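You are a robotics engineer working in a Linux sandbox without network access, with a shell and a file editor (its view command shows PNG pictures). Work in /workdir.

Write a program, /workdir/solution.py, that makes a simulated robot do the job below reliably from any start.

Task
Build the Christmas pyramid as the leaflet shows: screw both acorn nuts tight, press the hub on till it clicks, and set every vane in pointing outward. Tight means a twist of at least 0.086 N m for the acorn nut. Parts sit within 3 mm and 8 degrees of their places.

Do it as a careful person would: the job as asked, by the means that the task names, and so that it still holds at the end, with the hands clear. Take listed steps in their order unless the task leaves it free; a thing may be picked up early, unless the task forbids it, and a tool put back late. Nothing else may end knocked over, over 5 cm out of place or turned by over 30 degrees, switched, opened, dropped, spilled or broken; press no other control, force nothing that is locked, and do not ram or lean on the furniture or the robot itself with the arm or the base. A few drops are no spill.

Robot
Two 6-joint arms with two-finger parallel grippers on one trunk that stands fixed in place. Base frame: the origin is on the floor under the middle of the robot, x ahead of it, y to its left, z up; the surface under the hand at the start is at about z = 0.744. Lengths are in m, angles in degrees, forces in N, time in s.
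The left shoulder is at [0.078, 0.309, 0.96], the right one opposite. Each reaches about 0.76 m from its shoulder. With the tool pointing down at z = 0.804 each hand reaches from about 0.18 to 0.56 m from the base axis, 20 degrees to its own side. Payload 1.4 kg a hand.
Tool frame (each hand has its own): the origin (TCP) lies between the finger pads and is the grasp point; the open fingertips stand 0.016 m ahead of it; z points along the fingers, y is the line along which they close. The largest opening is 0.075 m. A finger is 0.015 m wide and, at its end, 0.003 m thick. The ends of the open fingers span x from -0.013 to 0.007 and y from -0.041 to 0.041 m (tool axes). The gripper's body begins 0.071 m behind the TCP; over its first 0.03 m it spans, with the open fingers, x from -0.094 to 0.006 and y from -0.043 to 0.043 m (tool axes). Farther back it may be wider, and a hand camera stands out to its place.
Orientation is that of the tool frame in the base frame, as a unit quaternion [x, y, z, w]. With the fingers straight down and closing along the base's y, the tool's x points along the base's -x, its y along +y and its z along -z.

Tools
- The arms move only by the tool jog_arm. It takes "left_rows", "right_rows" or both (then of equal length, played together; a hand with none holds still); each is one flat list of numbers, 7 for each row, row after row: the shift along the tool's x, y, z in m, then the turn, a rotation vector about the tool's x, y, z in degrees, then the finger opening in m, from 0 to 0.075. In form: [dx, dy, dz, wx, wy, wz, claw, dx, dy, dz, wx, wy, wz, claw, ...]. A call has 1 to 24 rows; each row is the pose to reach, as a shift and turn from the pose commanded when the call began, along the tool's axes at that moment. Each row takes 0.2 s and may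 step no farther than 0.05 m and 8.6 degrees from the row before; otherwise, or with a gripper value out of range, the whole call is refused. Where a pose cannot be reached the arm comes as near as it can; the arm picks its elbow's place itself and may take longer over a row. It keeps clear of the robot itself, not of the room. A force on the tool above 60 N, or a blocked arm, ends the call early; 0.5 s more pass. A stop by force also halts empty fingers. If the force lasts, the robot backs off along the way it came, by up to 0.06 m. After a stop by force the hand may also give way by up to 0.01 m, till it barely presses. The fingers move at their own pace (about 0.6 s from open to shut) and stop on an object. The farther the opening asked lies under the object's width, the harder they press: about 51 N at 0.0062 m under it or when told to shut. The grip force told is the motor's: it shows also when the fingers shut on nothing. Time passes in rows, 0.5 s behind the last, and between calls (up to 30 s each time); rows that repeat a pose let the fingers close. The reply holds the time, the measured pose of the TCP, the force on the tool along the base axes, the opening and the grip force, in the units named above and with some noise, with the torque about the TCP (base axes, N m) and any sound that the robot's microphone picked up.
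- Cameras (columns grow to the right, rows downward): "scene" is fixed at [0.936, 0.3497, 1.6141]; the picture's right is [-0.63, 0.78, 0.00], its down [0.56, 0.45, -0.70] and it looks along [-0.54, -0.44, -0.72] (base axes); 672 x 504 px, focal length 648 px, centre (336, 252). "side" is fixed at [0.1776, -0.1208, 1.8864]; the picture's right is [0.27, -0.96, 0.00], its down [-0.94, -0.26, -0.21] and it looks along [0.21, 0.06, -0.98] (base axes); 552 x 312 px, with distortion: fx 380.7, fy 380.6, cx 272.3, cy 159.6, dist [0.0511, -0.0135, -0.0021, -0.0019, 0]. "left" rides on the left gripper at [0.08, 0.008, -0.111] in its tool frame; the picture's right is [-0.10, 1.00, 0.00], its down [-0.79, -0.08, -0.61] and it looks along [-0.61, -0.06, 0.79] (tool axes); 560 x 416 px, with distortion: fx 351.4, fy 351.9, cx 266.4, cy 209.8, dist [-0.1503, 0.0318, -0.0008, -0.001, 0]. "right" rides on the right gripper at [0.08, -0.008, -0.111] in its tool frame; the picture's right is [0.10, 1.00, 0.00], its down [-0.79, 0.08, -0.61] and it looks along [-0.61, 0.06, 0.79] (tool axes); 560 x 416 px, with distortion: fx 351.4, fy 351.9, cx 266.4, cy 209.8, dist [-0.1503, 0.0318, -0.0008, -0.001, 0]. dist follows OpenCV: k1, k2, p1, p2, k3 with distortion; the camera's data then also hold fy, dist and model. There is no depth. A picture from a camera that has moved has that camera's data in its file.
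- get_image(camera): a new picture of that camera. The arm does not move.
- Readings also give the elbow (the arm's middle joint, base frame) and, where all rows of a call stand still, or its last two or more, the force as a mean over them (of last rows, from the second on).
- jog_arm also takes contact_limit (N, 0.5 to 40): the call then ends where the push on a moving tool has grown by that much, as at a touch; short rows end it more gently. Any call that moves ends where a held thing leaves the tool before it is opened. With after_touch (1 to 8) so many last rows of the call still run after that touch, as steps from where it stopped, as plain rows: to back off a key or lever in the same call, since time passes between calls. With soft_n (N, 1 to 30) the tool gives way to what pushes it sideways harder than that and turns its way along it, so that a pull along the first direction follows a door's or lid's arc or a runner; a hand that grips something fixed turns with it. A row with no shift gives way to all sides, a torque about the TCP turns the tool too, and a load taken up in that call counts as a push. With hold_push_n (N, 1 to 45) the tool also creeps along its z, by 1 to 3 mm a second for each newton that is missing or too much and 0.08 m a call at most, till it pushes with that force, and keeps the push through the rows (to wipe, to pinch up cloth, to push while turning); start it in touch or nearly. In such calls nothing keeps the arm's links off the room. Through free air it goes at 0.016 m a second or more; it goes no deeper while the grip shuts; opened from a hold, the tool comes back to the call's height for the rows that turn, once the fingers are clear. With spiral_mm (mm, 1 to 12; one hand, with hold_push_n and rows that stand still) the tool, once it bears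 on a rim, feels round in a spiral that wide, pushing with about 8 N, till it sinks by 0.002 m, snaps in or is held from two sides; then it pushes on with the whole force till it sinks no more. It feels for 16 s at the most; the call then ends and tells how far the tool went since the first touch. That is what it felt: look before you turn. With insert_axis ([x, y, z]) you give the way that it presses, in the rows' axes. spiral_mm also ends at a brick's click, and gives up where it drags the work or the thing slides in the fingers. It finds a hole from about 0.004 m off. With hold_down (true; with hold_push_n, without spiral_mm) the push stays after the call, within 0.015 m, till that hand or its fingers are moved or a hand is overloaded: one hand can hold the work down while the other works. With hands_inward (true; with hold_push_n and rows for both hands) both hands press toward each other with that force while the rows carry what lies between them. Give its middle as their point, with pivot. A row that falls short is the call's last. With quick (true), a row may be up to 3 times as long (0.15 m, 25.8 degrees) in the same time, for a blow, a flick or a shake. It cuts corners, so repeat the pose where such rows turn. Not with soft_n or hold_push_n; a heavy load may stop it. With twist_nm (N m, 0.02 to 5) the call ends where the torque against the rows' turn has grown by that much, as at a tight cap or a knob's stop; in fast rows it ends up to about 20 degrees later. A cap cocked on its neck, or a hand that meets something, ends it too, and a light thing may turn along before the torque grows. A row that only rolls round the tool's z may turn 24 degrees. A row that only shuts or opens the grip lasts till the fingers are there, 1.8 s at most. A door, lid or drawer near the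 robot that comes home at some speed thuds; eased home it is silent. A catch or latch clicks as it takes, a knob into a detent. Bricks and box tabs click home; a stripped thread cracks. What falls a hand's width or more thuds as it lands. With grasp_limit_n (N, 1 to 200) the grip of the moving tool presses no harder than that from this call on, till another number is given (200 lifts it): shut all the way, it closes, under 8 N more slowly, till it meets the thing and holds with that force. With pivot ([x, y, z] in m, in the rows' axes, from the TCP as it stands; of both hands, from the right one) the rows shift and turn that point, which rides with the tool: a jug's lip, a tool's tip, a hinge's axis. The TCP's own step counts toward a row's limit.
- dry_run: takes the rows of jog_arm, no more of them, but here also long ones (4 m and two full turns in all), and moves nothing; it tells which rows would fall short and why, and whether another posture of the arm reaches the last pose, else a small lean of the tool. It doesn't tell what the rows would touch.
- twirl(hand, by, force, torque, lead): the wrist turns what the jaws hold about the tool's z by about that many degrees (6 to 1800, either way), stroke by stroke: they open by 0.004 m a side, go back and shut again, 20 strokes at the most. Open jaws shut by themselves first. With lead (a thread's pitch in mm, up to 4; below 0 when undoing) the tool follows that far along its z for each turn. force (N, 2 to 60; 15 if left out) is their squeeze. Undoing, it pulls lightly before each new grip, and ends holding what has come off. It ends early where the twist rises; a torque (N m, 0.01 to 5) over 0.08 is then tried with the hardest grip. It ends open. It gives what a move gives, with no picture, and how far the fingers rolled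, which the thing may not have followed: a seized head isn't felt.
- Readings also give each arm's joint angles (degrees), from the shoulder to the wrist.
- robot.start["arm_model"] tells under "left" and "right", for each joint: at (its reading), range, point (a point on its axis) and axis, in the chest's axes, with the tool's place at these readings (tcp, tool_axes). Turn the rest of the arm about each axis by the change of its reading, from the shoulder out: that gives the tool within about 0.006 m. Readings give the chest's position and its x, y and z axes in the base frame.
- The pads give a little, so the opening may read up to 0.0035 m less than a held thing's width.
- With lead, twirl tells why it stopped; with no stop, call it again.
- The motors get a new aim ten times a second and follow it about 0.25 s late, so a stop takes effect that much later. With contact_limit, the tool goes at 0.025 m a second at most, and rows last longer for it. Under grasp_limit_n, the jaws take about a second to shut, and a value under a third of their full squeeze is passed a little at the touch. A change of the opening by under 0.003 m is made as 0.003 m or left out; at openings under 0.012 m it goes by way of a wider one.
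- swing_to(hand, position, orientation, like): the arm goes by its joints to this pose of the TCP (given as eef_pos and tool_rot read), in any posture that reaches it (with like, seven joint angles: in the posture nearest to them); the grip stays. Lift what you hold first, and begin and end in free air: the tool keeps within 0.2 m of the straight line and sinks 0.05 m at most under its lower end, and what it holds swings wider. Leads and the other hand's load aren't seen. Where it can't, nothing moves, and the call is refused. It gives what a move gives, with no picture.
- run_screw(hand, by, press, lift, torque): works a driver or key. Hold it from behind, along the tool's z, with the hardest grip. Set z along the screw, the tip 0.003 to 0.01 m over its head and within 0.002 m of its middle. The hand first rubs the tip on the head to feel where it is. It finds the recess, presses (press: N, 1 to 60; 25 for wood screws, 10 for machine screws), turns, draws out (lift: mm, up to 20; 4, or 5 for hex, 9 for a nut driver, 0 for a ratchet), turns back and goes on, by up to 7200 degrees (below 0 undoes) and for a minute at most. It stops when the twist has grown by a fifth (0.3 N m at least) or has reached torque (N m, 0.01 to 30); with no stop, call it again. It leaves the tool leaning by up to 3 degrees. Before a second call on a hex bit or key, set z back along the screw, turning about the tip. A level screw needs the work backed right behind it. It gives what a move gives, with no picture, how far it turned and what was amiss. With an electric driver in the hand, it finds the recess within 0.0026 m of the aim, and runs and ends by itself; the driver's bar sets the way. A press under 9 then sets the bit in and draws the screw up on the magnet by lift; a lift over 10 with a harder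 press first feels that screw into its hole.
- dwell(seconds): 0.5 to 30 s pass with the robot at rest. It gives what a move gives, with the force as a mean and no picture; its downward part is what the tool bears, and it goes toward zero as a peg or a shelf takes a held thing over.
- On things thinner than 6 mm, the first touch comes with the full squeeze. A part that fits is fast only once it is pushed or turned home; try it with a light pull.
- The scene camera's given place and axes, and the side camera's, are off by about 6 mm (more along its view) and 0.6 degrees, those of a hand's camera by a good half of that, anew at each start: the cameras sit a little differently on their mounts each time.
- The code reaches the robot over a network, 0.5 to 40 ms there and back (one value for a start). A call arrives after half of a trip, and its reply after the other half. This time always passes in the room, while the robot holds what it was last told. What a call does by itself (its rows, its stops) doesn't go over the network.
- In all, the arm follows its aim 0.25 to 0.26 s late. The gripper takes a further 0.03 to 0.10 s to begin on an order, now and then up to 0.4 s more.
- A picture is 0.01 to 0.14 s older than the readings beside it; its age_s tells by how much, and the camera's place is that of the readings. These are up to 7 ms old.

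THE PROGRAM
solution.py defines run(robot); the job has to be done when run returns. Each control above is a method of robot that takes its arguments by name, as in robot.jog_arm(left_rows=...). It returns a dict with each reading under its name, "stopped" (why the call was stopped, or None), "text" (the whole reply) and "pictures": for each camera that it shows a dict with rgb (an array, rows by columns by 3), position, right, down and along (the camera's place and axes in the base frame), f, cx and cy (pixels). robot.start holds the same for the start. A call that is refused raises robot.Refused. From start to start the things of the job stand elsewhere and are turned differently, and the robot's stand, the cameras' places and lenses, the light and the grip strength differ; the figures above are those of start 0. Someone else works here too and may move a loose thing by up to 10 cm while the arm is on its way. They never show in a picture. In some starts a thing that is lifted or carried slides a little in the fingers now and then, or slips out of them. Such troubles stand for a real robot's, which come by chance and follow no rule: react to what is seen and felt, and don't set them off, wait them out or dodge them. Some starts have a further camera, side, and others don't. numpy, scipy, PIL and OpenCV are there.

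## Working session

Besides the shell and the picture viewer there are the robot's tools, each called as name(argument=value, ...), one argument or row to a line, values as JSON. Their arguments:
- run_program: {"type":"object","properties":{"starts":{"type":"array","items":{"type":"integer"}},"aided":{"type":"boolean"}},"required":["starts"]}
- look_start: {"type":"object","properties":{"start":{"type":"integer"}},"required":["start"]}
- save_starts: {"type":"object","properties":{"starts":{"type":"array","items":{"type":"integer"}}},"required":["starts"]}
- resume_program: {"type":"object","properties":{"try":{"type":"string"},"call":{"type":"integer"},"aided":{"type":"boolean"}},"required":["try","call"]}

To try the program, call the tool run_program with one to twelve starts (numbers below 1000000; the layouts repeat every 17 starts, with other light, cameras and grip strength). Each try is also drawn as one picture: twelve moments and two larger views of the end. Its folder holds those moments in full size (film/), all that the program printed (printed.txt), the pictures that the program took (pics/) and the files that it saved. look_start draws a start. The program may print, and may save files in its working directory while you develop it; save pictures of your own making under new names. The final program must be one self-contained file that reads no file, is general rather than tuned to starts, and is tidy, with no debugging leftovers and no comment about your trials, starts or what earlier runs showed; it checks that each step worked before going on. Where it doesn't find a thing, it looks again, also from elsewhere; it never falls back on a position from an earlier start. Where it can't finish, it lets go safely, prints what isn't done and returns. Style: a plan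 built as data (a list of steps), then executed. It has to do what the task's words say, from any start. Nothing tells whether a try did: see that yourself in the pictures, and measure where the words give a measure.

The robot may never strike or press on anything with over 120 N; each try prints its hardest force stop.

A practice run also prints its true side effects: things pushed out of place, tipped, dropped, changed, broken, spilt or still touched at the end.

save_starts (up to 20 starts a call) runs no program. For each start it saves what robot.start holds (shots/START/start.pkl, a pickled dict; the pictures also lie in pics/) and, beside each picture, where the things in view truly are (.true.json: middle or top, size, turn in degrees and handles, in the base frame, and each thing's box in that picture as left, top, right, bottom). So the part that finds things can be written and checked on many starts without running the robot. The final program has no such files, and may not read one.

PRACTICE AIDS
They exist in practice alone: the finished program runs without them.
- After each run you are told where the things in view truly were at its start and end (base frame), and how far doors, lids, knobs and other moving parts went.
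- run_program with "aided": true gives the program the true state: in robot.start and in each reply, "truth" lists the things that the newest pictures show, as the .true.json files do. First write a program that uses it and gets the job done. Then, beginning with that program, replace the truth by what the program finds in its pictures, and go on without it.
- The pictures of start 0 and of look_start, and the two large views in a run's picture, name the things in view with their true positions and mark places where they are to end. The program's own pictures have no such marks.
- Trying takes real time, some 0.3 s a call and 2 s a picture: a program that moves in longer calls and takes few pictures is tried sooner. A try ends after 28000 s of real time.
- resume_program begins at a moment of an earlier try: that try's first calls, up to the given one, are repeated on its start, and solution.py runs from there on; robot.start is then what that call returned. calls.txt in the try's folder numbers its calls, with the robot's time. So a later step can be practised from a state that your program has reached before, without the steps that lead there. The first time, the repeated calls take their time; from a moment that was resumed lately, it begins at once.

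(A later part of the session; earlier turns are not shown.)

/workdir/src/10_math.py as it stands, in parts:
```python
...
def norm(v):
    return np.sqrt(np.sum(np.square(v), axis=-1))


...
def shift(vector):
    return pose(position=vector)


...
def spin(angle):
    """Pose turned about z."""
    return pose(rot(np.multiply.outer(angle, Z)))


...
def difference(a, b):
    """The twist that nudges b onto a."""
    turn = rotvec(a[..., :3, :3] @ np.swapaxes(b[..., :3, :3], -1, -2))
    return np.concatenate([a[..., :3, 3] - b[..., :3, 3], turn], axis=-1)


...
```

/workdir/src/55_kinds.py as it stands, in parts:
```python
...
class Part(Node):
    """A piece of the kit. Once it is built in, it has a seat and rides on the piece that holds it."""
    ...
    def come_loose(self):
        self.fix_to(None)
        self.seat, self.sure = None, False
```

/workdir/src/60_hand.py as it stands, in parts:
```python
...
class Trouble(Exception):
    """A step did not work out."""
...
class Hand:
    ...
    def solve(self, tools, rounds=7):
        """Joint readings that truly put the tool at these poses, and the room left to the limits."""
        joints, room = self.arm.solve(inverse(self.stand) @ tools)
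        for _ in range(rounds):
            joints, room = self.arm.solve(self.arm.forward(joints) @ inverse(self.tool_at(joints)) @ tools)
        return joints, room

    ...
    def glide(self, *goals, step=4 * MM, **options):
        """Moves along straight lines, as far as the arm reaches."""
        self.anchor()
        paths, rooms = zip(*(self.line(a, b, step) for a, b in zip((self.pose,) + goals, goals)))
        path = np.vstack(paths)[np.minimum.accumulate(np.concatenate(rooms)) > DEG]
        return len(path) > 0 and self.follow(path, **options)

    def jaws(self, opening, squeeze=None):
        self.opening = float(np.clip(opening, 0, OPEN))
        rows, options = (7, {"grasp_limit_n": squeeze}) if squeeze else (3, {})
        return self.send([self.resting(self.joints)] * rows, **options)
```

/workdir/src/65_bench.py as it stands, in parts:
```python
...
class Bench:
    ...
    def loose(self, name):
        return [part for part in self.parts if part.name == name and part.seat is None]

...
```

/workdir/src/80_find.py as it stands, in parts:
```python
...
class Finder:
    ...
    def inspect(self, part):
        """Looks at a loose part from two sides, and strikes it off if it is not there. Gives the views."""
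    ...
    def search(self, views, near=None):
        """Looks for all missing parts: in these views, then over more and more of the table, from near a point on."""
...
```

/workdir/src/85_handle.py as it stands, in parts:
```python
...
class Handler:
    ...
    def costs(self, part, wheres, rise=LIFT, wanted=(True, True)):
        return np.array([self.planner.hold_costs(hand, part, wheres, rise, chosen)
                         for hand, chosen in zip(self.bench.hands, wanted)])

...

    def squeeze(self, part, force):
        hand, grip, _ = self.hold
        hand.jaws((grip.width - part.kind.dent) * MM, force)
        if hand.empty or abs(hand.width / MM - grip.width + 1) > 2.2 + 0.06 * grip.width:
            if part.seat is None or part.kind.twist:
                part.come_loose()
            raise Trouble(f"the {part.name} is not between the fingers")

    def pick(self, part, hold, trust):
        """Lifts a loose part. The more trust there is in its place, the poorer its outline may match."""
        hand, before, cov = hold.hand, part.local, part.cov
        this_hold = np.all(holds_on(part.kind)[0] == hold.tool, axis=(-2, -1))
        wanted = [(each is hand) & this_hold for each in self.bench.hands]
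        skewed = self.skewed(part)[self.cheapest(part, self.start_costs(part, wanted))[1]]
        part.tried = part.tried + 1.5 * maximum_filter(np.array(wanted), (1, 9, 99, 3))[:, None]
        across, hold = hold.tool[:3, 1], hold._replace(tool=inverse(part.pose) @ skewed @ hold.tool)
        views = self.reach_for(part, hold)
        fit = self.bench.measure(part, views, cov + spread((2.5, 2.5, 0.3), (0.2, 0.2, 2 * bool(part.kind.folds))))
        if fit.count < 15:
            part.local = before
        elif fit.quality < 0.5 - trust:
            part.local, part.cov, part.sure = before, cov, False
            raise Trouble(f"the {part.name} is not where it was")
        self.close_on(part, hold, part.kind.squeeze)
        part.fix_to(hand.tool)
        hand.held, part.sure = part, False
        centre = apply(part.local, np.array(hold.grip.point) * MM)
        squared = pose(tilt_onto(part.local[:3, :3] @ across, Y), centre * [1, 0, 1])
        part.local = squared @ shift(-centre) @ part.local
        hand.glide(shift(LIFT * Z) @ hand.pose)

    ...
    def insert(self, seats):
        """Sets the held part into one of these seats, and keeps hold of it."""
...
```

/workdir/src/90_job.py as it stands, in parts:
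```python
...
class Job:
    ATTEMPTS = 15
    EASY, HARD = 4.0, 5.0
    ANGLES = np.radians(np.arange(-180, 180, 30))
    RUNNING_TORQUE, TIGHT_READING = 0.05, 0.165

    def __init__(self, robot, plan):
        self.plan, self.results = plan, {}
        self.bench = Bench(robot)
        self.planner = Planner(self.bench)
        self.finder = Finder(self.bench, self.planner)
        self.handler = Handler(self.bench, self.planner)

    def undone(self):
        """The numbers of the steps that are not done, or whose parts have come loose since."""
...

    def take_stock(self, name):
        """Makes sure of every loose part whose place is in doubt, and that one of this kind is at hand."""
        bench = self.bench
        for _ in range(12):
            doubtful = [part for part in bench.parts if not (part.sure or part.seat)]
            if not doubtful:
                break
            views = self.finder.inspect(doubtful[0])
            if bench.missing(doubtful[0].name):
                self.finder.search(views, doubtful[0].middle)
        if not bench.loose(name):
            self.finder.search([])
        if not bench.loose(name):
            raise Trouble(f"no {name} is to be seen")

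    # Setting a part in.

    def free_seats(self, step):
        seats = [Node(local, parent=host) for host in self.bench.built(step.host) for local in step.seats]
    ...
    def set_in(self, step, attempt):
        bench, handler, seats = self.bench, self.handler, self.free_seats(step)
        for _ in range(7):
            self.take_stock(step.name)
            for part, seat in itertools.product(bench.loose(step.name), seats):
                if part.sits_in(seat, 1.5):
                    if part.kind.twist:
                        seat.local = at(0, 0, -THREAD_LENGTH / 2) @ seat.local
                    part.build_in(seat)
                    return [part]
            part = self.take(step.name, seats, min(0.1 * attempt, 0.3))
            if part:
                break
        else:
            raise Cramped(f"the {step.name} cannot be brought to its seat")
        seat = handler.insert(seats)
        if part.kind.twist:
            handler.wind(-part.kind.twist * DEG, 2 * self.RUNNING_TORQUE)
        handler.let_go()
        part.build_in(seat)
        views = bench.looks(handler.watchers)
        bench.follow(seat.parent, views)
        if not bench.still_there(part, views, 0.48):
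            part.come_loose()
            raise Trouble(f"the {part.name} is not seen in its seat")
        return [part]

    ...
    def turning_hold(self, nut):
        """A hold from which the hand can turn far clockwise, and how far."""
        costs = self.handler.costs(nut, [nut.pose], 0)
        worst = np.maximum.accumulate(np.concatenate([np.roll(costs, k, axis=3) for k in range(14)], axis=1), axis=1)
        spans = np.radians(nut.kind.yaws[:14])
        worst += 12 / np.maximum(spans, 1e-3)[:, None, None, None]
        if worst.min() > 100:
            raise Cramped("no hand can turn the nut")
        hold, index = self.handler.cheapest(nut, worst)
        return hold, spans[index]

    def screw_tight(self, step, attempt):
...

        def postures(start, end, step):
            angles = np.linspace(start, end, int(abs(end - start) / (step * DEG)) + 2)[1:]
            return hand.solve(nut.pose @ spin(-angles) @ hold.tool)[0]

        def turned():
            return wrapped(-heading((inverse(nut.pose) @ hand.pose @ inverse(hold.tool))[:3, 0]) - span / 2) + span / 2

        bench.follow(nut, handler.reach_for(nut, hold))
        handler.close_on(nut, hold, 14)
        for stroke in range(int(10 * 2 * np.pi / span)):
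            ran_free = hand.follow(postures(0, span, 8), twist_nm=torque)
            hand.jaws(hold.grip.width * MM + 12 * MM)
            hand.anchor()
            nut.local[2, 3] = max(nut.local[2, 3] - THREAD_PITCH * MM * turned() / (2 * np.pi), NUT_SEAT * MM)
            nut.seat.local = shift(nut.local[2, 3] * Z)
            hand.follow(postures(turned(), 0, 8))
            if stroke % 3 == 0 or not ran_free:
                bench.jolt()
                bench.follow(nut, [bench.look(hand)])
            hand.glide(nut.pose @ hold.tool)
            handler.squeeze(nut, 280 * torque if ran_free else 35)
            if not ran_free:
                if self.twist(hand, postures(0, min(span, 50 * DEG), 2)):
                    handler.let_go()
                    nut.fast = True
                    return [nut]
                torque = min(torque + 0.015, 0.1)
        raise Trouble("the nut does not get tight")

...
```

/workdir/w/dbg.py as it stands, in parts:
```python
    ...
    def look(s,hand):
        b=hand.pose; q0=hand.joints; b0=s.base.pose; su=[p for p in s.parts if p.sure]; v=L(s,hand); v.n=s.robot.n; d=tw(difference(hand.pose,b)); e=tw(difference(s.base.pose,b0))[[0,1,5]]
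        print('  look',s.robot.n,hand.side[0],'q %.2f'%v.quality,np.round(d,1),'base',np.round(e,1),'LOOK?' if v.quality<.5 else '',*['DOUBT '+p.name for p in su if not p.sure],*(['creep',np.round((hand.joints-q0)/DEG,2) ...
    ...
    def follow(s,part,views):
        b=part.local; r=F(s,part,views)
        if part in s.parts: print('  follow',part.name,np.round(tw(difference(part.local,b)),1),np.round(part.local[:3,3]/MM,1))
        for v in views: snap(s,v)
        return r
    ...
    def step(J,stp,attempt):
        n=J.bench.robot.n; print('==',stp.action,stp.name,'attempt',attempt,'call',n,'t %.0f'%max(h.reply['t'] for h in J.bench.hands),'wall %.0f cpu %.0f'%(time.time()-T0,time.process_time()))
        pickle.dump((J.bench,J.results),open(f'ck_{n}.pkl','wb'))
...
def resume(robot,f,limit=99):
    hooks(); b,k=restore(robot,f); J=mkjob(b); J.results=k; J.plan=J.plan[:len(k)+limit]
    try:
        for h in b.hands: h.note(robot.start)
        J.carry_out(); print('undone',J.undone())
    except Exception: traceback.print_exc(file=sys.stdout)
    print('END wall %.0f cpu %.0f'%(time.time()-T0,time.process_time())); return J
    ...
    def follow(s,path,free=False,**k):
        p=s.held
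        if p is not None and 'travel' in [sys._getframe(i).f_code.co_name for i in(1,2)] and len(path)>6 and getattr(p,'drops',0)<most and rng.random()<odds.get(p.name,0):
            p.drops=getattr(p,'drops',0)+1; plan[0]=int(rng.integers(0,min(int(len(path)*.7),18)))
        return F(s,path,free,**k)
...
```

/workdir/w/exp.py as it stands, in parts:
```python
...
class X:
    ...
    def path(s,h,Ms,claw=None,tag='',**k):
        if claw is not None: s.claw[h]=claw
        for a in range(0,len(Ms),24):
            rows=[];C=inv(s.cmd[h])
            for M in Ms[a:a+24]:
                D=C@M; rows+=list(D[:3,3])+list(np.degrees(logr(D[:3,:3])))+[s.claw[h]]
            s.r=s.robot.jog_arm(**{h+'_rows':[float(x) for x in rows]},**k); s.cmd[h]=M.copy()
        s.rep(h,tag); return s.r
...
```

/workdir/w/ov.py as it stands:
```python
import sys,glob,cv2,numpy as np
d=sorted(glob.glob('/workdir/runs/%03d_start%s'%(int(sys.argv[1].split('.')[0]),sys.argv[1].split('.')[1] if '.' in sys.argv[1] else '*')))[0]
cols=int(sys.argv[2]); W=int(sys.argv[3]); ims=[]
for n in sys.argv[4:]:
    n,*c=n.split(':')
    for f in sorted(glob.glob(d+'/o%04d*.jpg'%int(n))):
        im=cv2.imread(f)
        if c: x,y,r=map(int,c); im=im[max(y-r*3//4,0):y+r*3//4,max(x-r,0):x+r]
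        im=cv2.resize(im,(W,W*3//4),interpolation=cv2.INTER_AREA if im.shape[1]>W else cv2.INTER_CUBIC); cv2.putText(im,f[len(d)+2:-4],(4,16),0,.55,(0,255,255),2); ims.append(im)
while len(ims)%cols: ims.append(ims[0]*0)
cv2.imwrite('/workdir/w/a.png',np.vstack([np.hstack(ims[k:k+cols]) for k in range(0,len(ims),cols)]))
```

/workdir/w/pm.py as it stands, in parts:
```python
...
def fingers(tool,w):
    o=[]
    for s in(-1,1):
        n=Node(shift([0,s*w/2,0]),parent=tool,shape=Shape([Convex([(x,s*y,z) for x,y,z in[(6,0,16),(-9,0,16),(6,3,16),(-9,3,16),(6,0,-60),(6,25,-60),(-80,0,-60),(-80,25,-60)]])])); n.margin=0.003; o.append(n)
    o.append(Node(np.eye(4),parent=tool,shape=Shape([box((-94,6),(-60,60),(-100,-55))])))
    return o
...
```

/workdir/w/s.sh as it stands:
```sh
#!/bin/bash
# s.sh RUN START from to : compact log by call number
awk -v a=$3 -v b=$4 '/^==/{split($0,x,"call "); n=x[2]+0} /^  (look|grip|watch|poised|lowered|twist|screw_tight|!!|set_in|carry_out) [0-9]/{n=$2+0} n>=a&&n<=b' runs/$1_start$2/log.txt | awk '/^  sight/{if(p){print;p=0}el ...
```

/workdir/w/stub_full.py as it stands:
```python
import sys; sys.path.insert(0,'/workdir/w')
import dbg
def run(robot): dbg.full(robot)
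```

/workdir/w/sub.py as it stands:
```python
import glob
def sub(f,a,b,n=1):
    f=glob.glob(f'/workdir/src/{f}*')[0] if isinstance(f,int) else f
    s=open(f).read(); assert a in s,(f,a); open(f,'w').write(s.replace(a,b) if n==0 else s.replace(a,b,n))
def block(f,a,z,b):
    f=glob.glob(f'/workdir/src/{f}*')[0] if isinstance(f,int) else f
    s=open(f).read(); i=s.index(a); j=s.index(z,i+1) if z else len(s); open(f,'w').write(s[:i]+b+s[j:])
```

View /workdir/w/a.png

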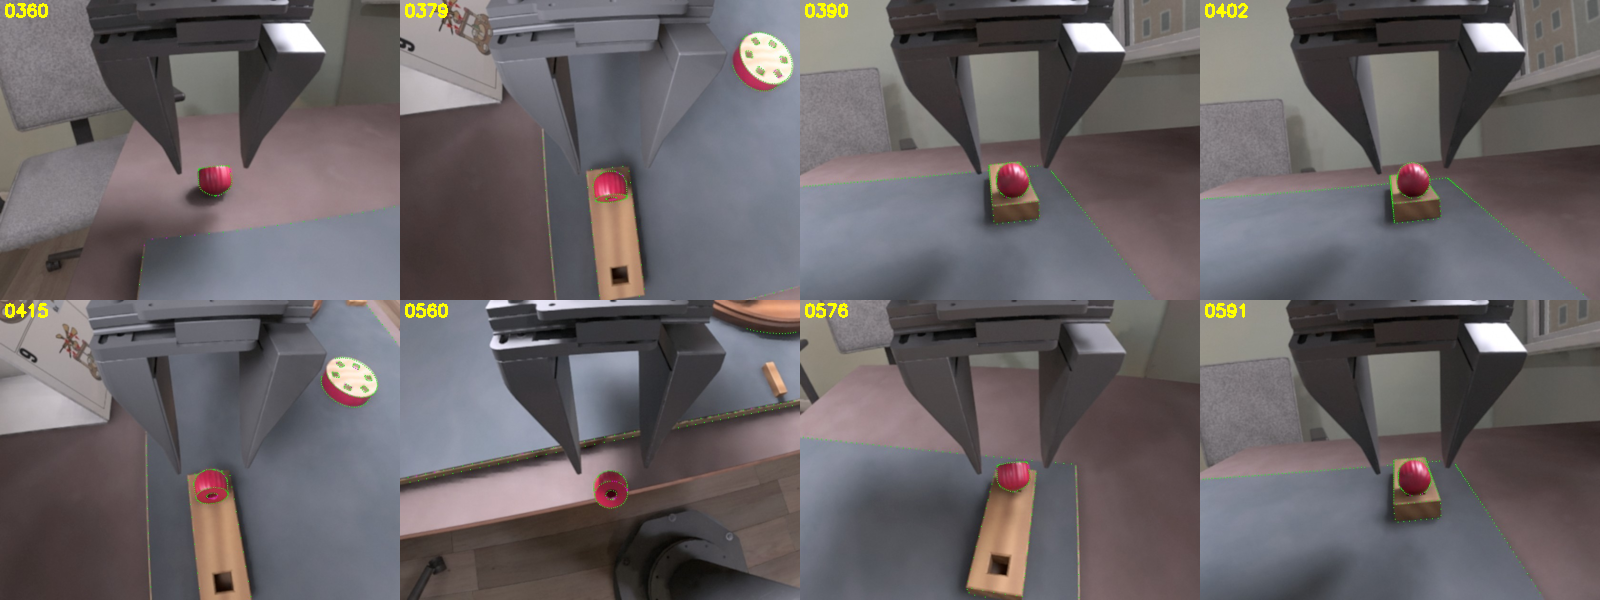

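```bash
cd /workdir && X='look' W=110 bash w/s.sh 049 116 456 575 | head -70; cd w; python ov.py 49.116 4 400 $(grep -B1 "^  pick nut" ../runs/049_start116/log.txt | awk '/look/{print $2}' | head -8)
```

```text
== set in nut attempt 0 call 457 t 1032
 choose take nut L pose 0 grip 0 yaw 0 lean -180 cost inf
 choose take nut L pose 0 grip 0 yaw 0 lean -180 cost inf
set in nut: the nut cannot be taken where it lies
== set in nut attempt 1 call 457 t 1032
 inspect nut [-210 365. 6.] tilt 167
 examine 0.76 nut [-209. 365. 7.] tilt 178
 choose take nut L pose 0 grip 0 yaw 0 lean -180 cost inf
 choose take nut L pose 0 grip 0 yaw 0 lean -180 cost inf
set in nut: the nut cannot be taken where it lies
== set in nut attempt 2 call 465 t 1064
 inspect nut [-209. 365. 7.] tilt 178
 examine 0.75 nut [-209. 365. 6.] tilt 179
 choose take nut L pose 0 grip 0 yaw 0 lean -180 cost inf
 choose take nut L pose 0 grip 0 yaw 45 lean 164 cost 4.5
 choose stopover nut L pose 21 grip 0 yaw 45 lean 164 cost 11.7
 pick nut q 0.61 105 [1.2 -0.2 0.6 1.5 0.3 1.6]
 jaws 476 w 22.2
 grip 476 [-1.6 -0.7 2.8 -0.2 0.6 0] w 22.2
 put_down [89. 308. 28.] [-0.08 -0.9 -0.42]
 sight nut q 0.73 104 [6. 0.4 -5.2 0.9 -16.9 0.6]
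 inspect nut [89. 308. 28.] tilt 115
 examine 0.72 nut [88. 297. 31.] tilt 141
 choose take nut L pose 0 grip 0 yaw 0 lean -180 cost inf
 choose take nut L pose 0 grip 0 yaw 180 lean 140 cost 0.8
 choose stopover nut L pose 9 grip 0 yaw 0 lean -140 cost 6.1
 pick nut q 0.78 107 [-0.1 -0.2 0.2 -1. 1.7 5.]
 jaws 492 w 21.9
 grip 492 [-0.7 0.8 0.1 0.2 0.1 0.1] w 21.9
 put_down [89. 368. 26.] [-0.08 -0.98 -0.19]
 sight nut q 0.80 79 [1.7 -0.1 -0.9 -0.4 -0.2 0.6]
 inspect nut [89. 368. 26.] tilt 101
 examine 0.68 nut [90 364. 29.] tilt 126
 examine 0.70 nut [90 364. 29.] tilt 126
 choose take nut L pose 0 grip 0 yaw 180 lean 84 cost 4.9
 pick nut q 0.74 107 [0.3 0.1 -0.1 -0.8 0 0.2]
 jaws 508 w 32.0
set in nut: the nut is not between the fingers
== set in nut attempt 3 call 510 t 1207
 inspect nut [90 364. 29.] tilt 125
 examine 0.70 nut [90 364. 29.] tilt 125
 choose take nut L pose 0 grip 0 yaw 180 lean 84 cost 6.0
 pick nut q 0.75 107 [0.4 0.1 -0.1 -0.5 -0.1 0.3]
 jaws 520 w 32.1
set in nut: the nut is not between the fingers
== set in nut attempt 4 call 522 t 1235
 inspect nut [90 364. 29.] tilt 125
 examine 0.70 nut [90 364. 29.] tilt 126
 choose take nut L pose 0 grip 0 yaw 180 lean 84 cost 7.8
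 pick nut q 0.75 107 [0.3 0 0 -0.8 -0.1 0.4]
 jaws 532 w 32.0
set in nut: the nut is not between the fingers
== set in nut attempt 5 call 534 t 1262
 inspect nut [90 364. 29.] tilt 125
 examine 0.70 nut [90 364. 29.] tilt 126
 choose take nut L pose 0 grip 0 yaw 180 lean 84 cost 9.4
 pick nut q 0.74 109 [0.1 0.3 0 -0.7 0.1 0.1]
 jaws 544 w 32.2
set in nut: the nut is not between the fingers
== set in nut attempt 6 call 546 t 1290
 inspect nut [90 365. 29.] tilt 125
 examine 0.70 nut [90 364. 29.] tilt 126
 choose take nut L pose 0 grip 0 yaw 180 lean 84 cost 10.6
 pick nut q 0.74 107 [0.4 0.1 -0.1 -0.6 -0.2 0.4]
 jaws 556 w 22.0
 grip 556 [-0.3 -0.2 1. -0.1 0 -0.1] w 22.0
 watch 560 2 angle 119 dist 247
 follow pillar [-0.2 0 0.1 0 -0.1 0] [-0.2 -74. 6.1]
 sight nut q 0.78 129 [-0.8 0 0.2 0 0 0.2] 0.88/25 0.76/104
 poised 564 [-0.1 0 -1.5 0.1 0 0]
```

View /workdir/w/a.png

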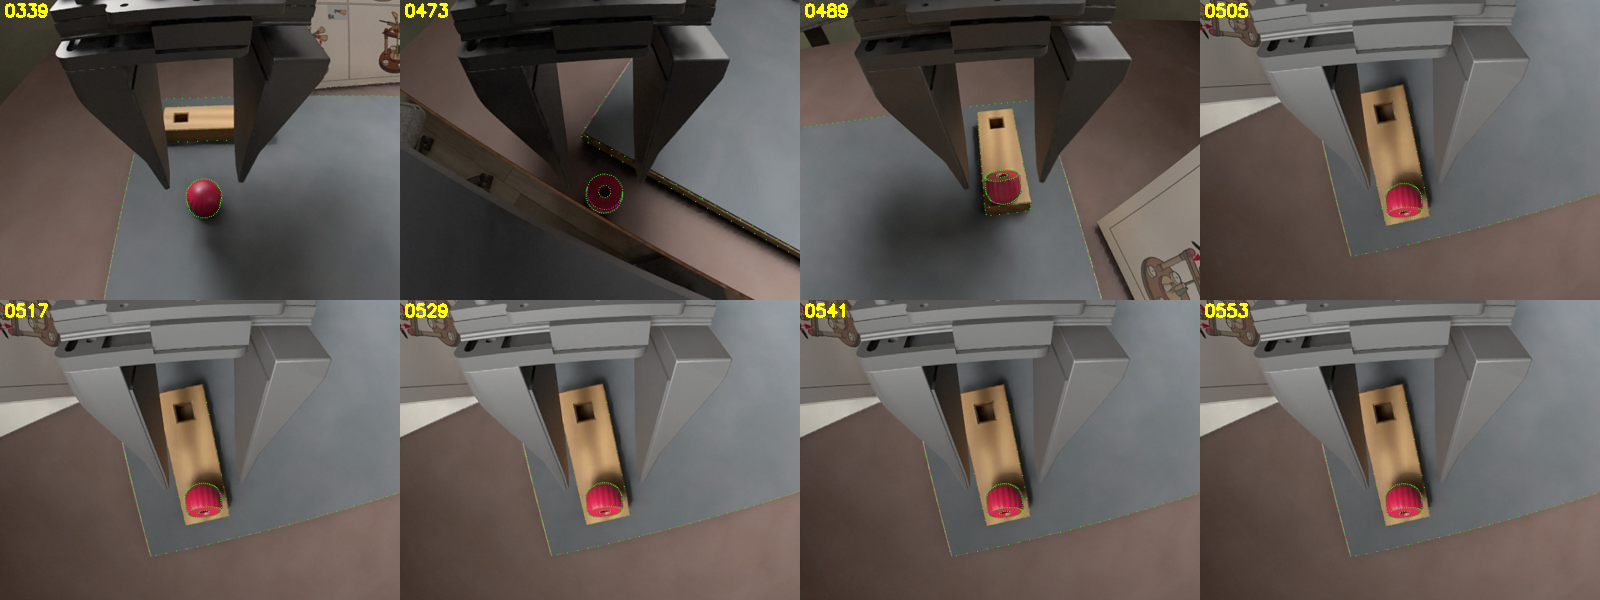

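```bash
cd /workdir/w && cat > e130.py <<'E'
from sub import *
block(85,'    def squeeze(','    def pick(','''    def squeeze(self, part, force):
        """Shuts the fingers. If they stop too wide, as on what the part lies on, they try again a little higher."""
        hand, grip, _ = self.hold
        least, most = (grip.width - 1 + np.array([-1, 1]) * (2.2 + 0.06 * grip.width)) * MM
        for attempt in range(3):
            if attempt:
                hand.jaws(grip.opening * MM)
                hand.glide(shift(2.5 * MM * Z) @ hand.pose, step=MM)
            hand.jaws((grip.width - part.kind.dent) * MM, force)
            if hand.width < most:
                break
        if hand.empty or not least < hand.width < most:
            if part.seat is None or part.kind.twist:
                part.come_loose()
            raise Trouble(f"the {part.name} is not between the fingers")

''')
sub(90,'''        def postures(start, end, step):
            angles = np.linspace(start, end, int(abs(end - start) / (step * DEG)) + 2)[1:]
            return hand.solve(nut.pose @ spin(-angles) @ hold.tool)[0]
''','''        def postures(start, end, step, rise=0):
            angles = np.linspace(start, end, int(abs(end - start) / (step * DEG)) + 2)[0 if rise else 1:]
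            return hand.solve(shift(rise * Z) @ nut.pose @ spin(-angles) @ hold.tool)[0]
''')
sub(90,'''            hand.follow(postures(turned(), 0, 8))
''','''            hand.follow(postures(turned(), 0, 8, self.OVER_BEAM))
''')
sub(90,'''                bench.follow(nut, [bench.look(hand)])
            hand.glide(nut.pose @ hold.tool)
''','''                bench.follow(nut, [bench.look(hand)])
            if norm(difference(hand.pose, nut.pose @ hold.tool)[:2]) > 12 * MM:
                raise Trouble("the base has slid")
            hand.glide(nut.pose @ hold.tool, step=2 * MM)
''')
sub(90,'''    RUNNING_TORQUE, TIGHT_READING = 0.05, 0.165
''','''    RUNNING_TORQUE, TIGHT_READING = 0.05, 0.165
    OVER_BEAM = 5 * MM  # how far the open fingers rise as they turn back round a nut
''')
sub(90,'''self.handler.costs(nut, [nut.pose], 0)''','''self.handler.costs(nut, [nut.pose], self.OVER_BEAM)''')
sub(90,'''    def take_stock(self, name):''','''    def take_stock(self, name, seats):''')
sub(90,'''            self.finder.search([])
        if not bench.loose(name):
''','''            self.finder.search([])
        for seat in seats:
            if not bench.loose(name):
                bench.parts.append(Part(name, seat.pose))
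                self.finder.inspect(bench.parts[-1])
        if not bench.loose(name):
''')
sub(90,'self.take_stock(step.name)','self.take_stock(step.name, seats)')
E
python e130.py; awk 'length>120' ../src/*.py; cd ..; cat > solution.py <<'E'
import sys; sys.path.insert(0,'/workdir/w')
import dbg
def run(robot): dbg.resume(robot,'049_start128/ck_776.pkl',3)
E
```

```text
(no output)
```

resume_program(
  try="049_start128",
  call=776,
)

```text
start 128: the program ran to its end; ended at 1907 s after 98 calls; force stops 0; side effects: none; picture: runs/052_start128/film.png
truly, at the start (base frame, m): carousel with spindle middle [0.633, 0.006, 0.838], turned -64.0 degrees; turned angel middle [0.501, 0.255, 0.757], turned -174.0 degrees; turned spruce middle [0.569, 0.206, 0.784], turned 94.0 degrees; turned pillar middle [0.66, 0.104, 0.833], turned -94.0 degrees; turned pillar middle [0.664, 0.164, 0.833], turned -94.0 degrees; cross beam middle [0.39, -0.178, 0.773], turned -94.0 degrees; pyramid vane middle [0.587, -0.372, 0.785], turned -4.0 degrees; pyramid vane middle [0.581, -0.452, 0.785], turned -4.0 degrees; pyramid vane middle [0.575, -0.532, 0.785], turned -4.0 degrees; pyramid vane middle [0.437, -0.361, 0.785], turned -4.0 degrees; pyramid vane middle [0.432, -0.441, 0.785], turned -4.0 degrees; pyramid vane middle [0.426, -0.521, 0.785], turned -4.0 degrees; wax tea light middle [0.425, -0.03, 0.768], turned -94.0 degrees; wax tea light middle [0.43, 0.04, 0.768], turned -94.0 degrees; wax tea light middle [0.435, 0.11, 0.768], turned -94.0 degrees; wax tea light middle [0.433, 0.204, 0.768], turned 79.0 degrees
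truly, at the end (base frame, m): carousel with spindle middle [0.577, -0.181, 0.859], turned -54.0 degrees; turned angel middle [0.552, -0.199, 0.808], turned 49.0 degrees; turned spruce middle [0.602, -0.162, 0.808], turned 90.0 degrees; turned pillar middle [0.553, -0.251, 0.837], turned -112.0 degrees; turned pillar middle [0.601, -0.111, 0.837], turned -112.0 degrees; cross beam middle [0.577, -0.18, 0.895], turned 71.0 degrees; pyramid vane middle [0.587, -0.372, 0.785], turned -4.0 degrees; pyramid vane middle [0.581, -0.452, 0.785], turned -4.0 degrees; pyramid vane middle [0.575, -0.532, 0.785], turned -4.0 degrees; pyramid vane middle [0.437, -0.361, 0.785], turned -4.0 degrees; pyramid vane middle [0.432, -0.441, 0.785], turned -4.0 degrees; pyramid vane middle [0.426, -0.521, 0.785], turned -4.0 degrees; wax tea light middle [0.622, -0.25, 0.78], turned 129.0 degrees; wax tea light middle [0.655, -0.153, 0.78], turned -153.0 degrees; wax tea light middle [0.499, -0.209, 0.78], turned -136.0 degrees; wax tea light middle [0.531, -0.112, 0.78], turned 69.0 degrees
```

```bash
cd /workdir && grep -v "look\|twist" runs/052_start128/log.txt | sed -E 's/ +/ /g; s/\[ /[/g; s/ \]/]/g' | cut -c1-130 | uniq | head -50; grep twist runs/052_start128/log.txt | awk '{print $NF}' | tr '\n' ' '
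```

```text
== set in nut attempt 0 call 776 t 1725 wall 234 cpu 1
 inspect nut [46. 83. 146.] tilt 0
 examine 0.66 nut [46. 82. 141.] tilt 1
 sits [-0.3 -1. -4.8 1.1 -0.5 0.]
== screw tight nut attempt 0 call 817 t 1812 wall 331 cpu 17
 choose turning_hold nut R pose 6 grip 0 yaw 15 lean 42 cost 8.8
 follow nut [0.5 -4.1 -1.2 0. 0. -0.] [0.5 -4.1 135.6]
 jaws 822 w 22.0 g 15.0 F [-3.5 -1.8 0.3] T [0. -0.07 -0.01]
 grip 822 [1.6 0.7 3.3 0.2 -0.6 0.3] w 22.0 g 15.0 F [-3.5 -1.8 0.3] T [0. -0.07 -0.01]
 !! 823 jog_arm ['stopped in row 3 (right hand): the torque grew by the amount asked; the commanded pose is now the measured one']
 screw_tight 823 j6 -23.1 w 22.0 g 14.9 F [-2.5 -0.5 0.1] T [-0.01 0.01 -0.09]
 follow nut [0.2 1.2 -1.2 -0. 0. 0.] [0.7 -2.9 134.3]
 grip 829 [0.9 -0.8 4.6 0.1 -0.5 -0.1] w 21.7 g 33.5 F [2.2 -0.4 2.5] T [-0.02 0.06 0.02]
== set in hub attempt 0 call 841 t 1850 wall 414 cpu 18
 choose take hub R pose 0 grip 0 yaw 45 lean 28 cost 1.7
 pick hub q 0.78 278 [0.5 0.6 -0.2 0.4 -0.3 -0.5]
 jaws 846 w 52.8 g 26.5 F [-1.4 -1.3 0.2] T [0.03 -0.01 0.03]
 grip 846 [-0.2 -0.3 1.9 0. 0.1 0.] w 52.8 g 26.5 F [-1.4 -1.3 0.2] T [0.03 -0.01 0.03]
 watch 851 2 angle 94 dist 316
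 follow carousel [-0.4 0.1 -0. -0. 0.1 0.6] [-0.1 0. 21.1]
 sight hub q 0.74 368 [-1.4 0.3 0.3 -0.2 -0.2 -0.1] 0.75/93 0.71/275
 sight hub q 0.74 368 [-1.4 0.3 0.4 -0.2 -0.2 -0.2] 0.76/93 0.72/275
 poised 854 [-0.1 -0.5 -1.1 -0.1 0.1 -0.]
 lowered 857 True [-0. -0. -1.4 0. -0.2 -0.2] w 52.8 g 27.4 F [0.9 -0.4 7.9] T [0.03 0.03 0.01]
 follow carousel [0.2 0. 0. -0.2 -0. 0.1] [0. 0.1 21.1]
 sight hub q 0.76 359 [0.1 -0.1 -0.3 0.3 -0.2 0.2] 0.80/83 0.72/276
 sight hub q 0.76 361 [0.1 -0.1 -0.3 0.3 -0.2 0.4] 0.80/83 0.72/278
 sits [1.1 0.3 1.1 0.4 -0.7 0.]
 follow carousel [-0. -0. -0. 0.1 -0.2 -0.3] [0. 0. 21.1]
 still_there hub q 0.79 432 [0.6 -0.4 1.5 0. -0.9 -0.5] 0.81/151 0.72/281
== press home hub attempt 0 call 863 t 1886 wall 491 cpu 22
 follow hub [-0.1 -0.2 0.1 0.2 -0.6 -0.2] [-0.1 -0.2 147.3]
 !! 870 jog_arm ['heard: snap']
 follow hub [0. 0.1 -0.1 0. 0.2 0.1] [-0. -0.1 147.2]
undone []
END wall 529 cpu 24
0.05] 0.08] ] 0.13] 0.12] 0.12] 0.14] ] 0.25] 0.02] 
```

```bash
cd /workdir && cp w/stub_full.py solution.py && rm -rf bak/src_c13 && cp -r src bak/src_c13
```

```text
(no output)
```

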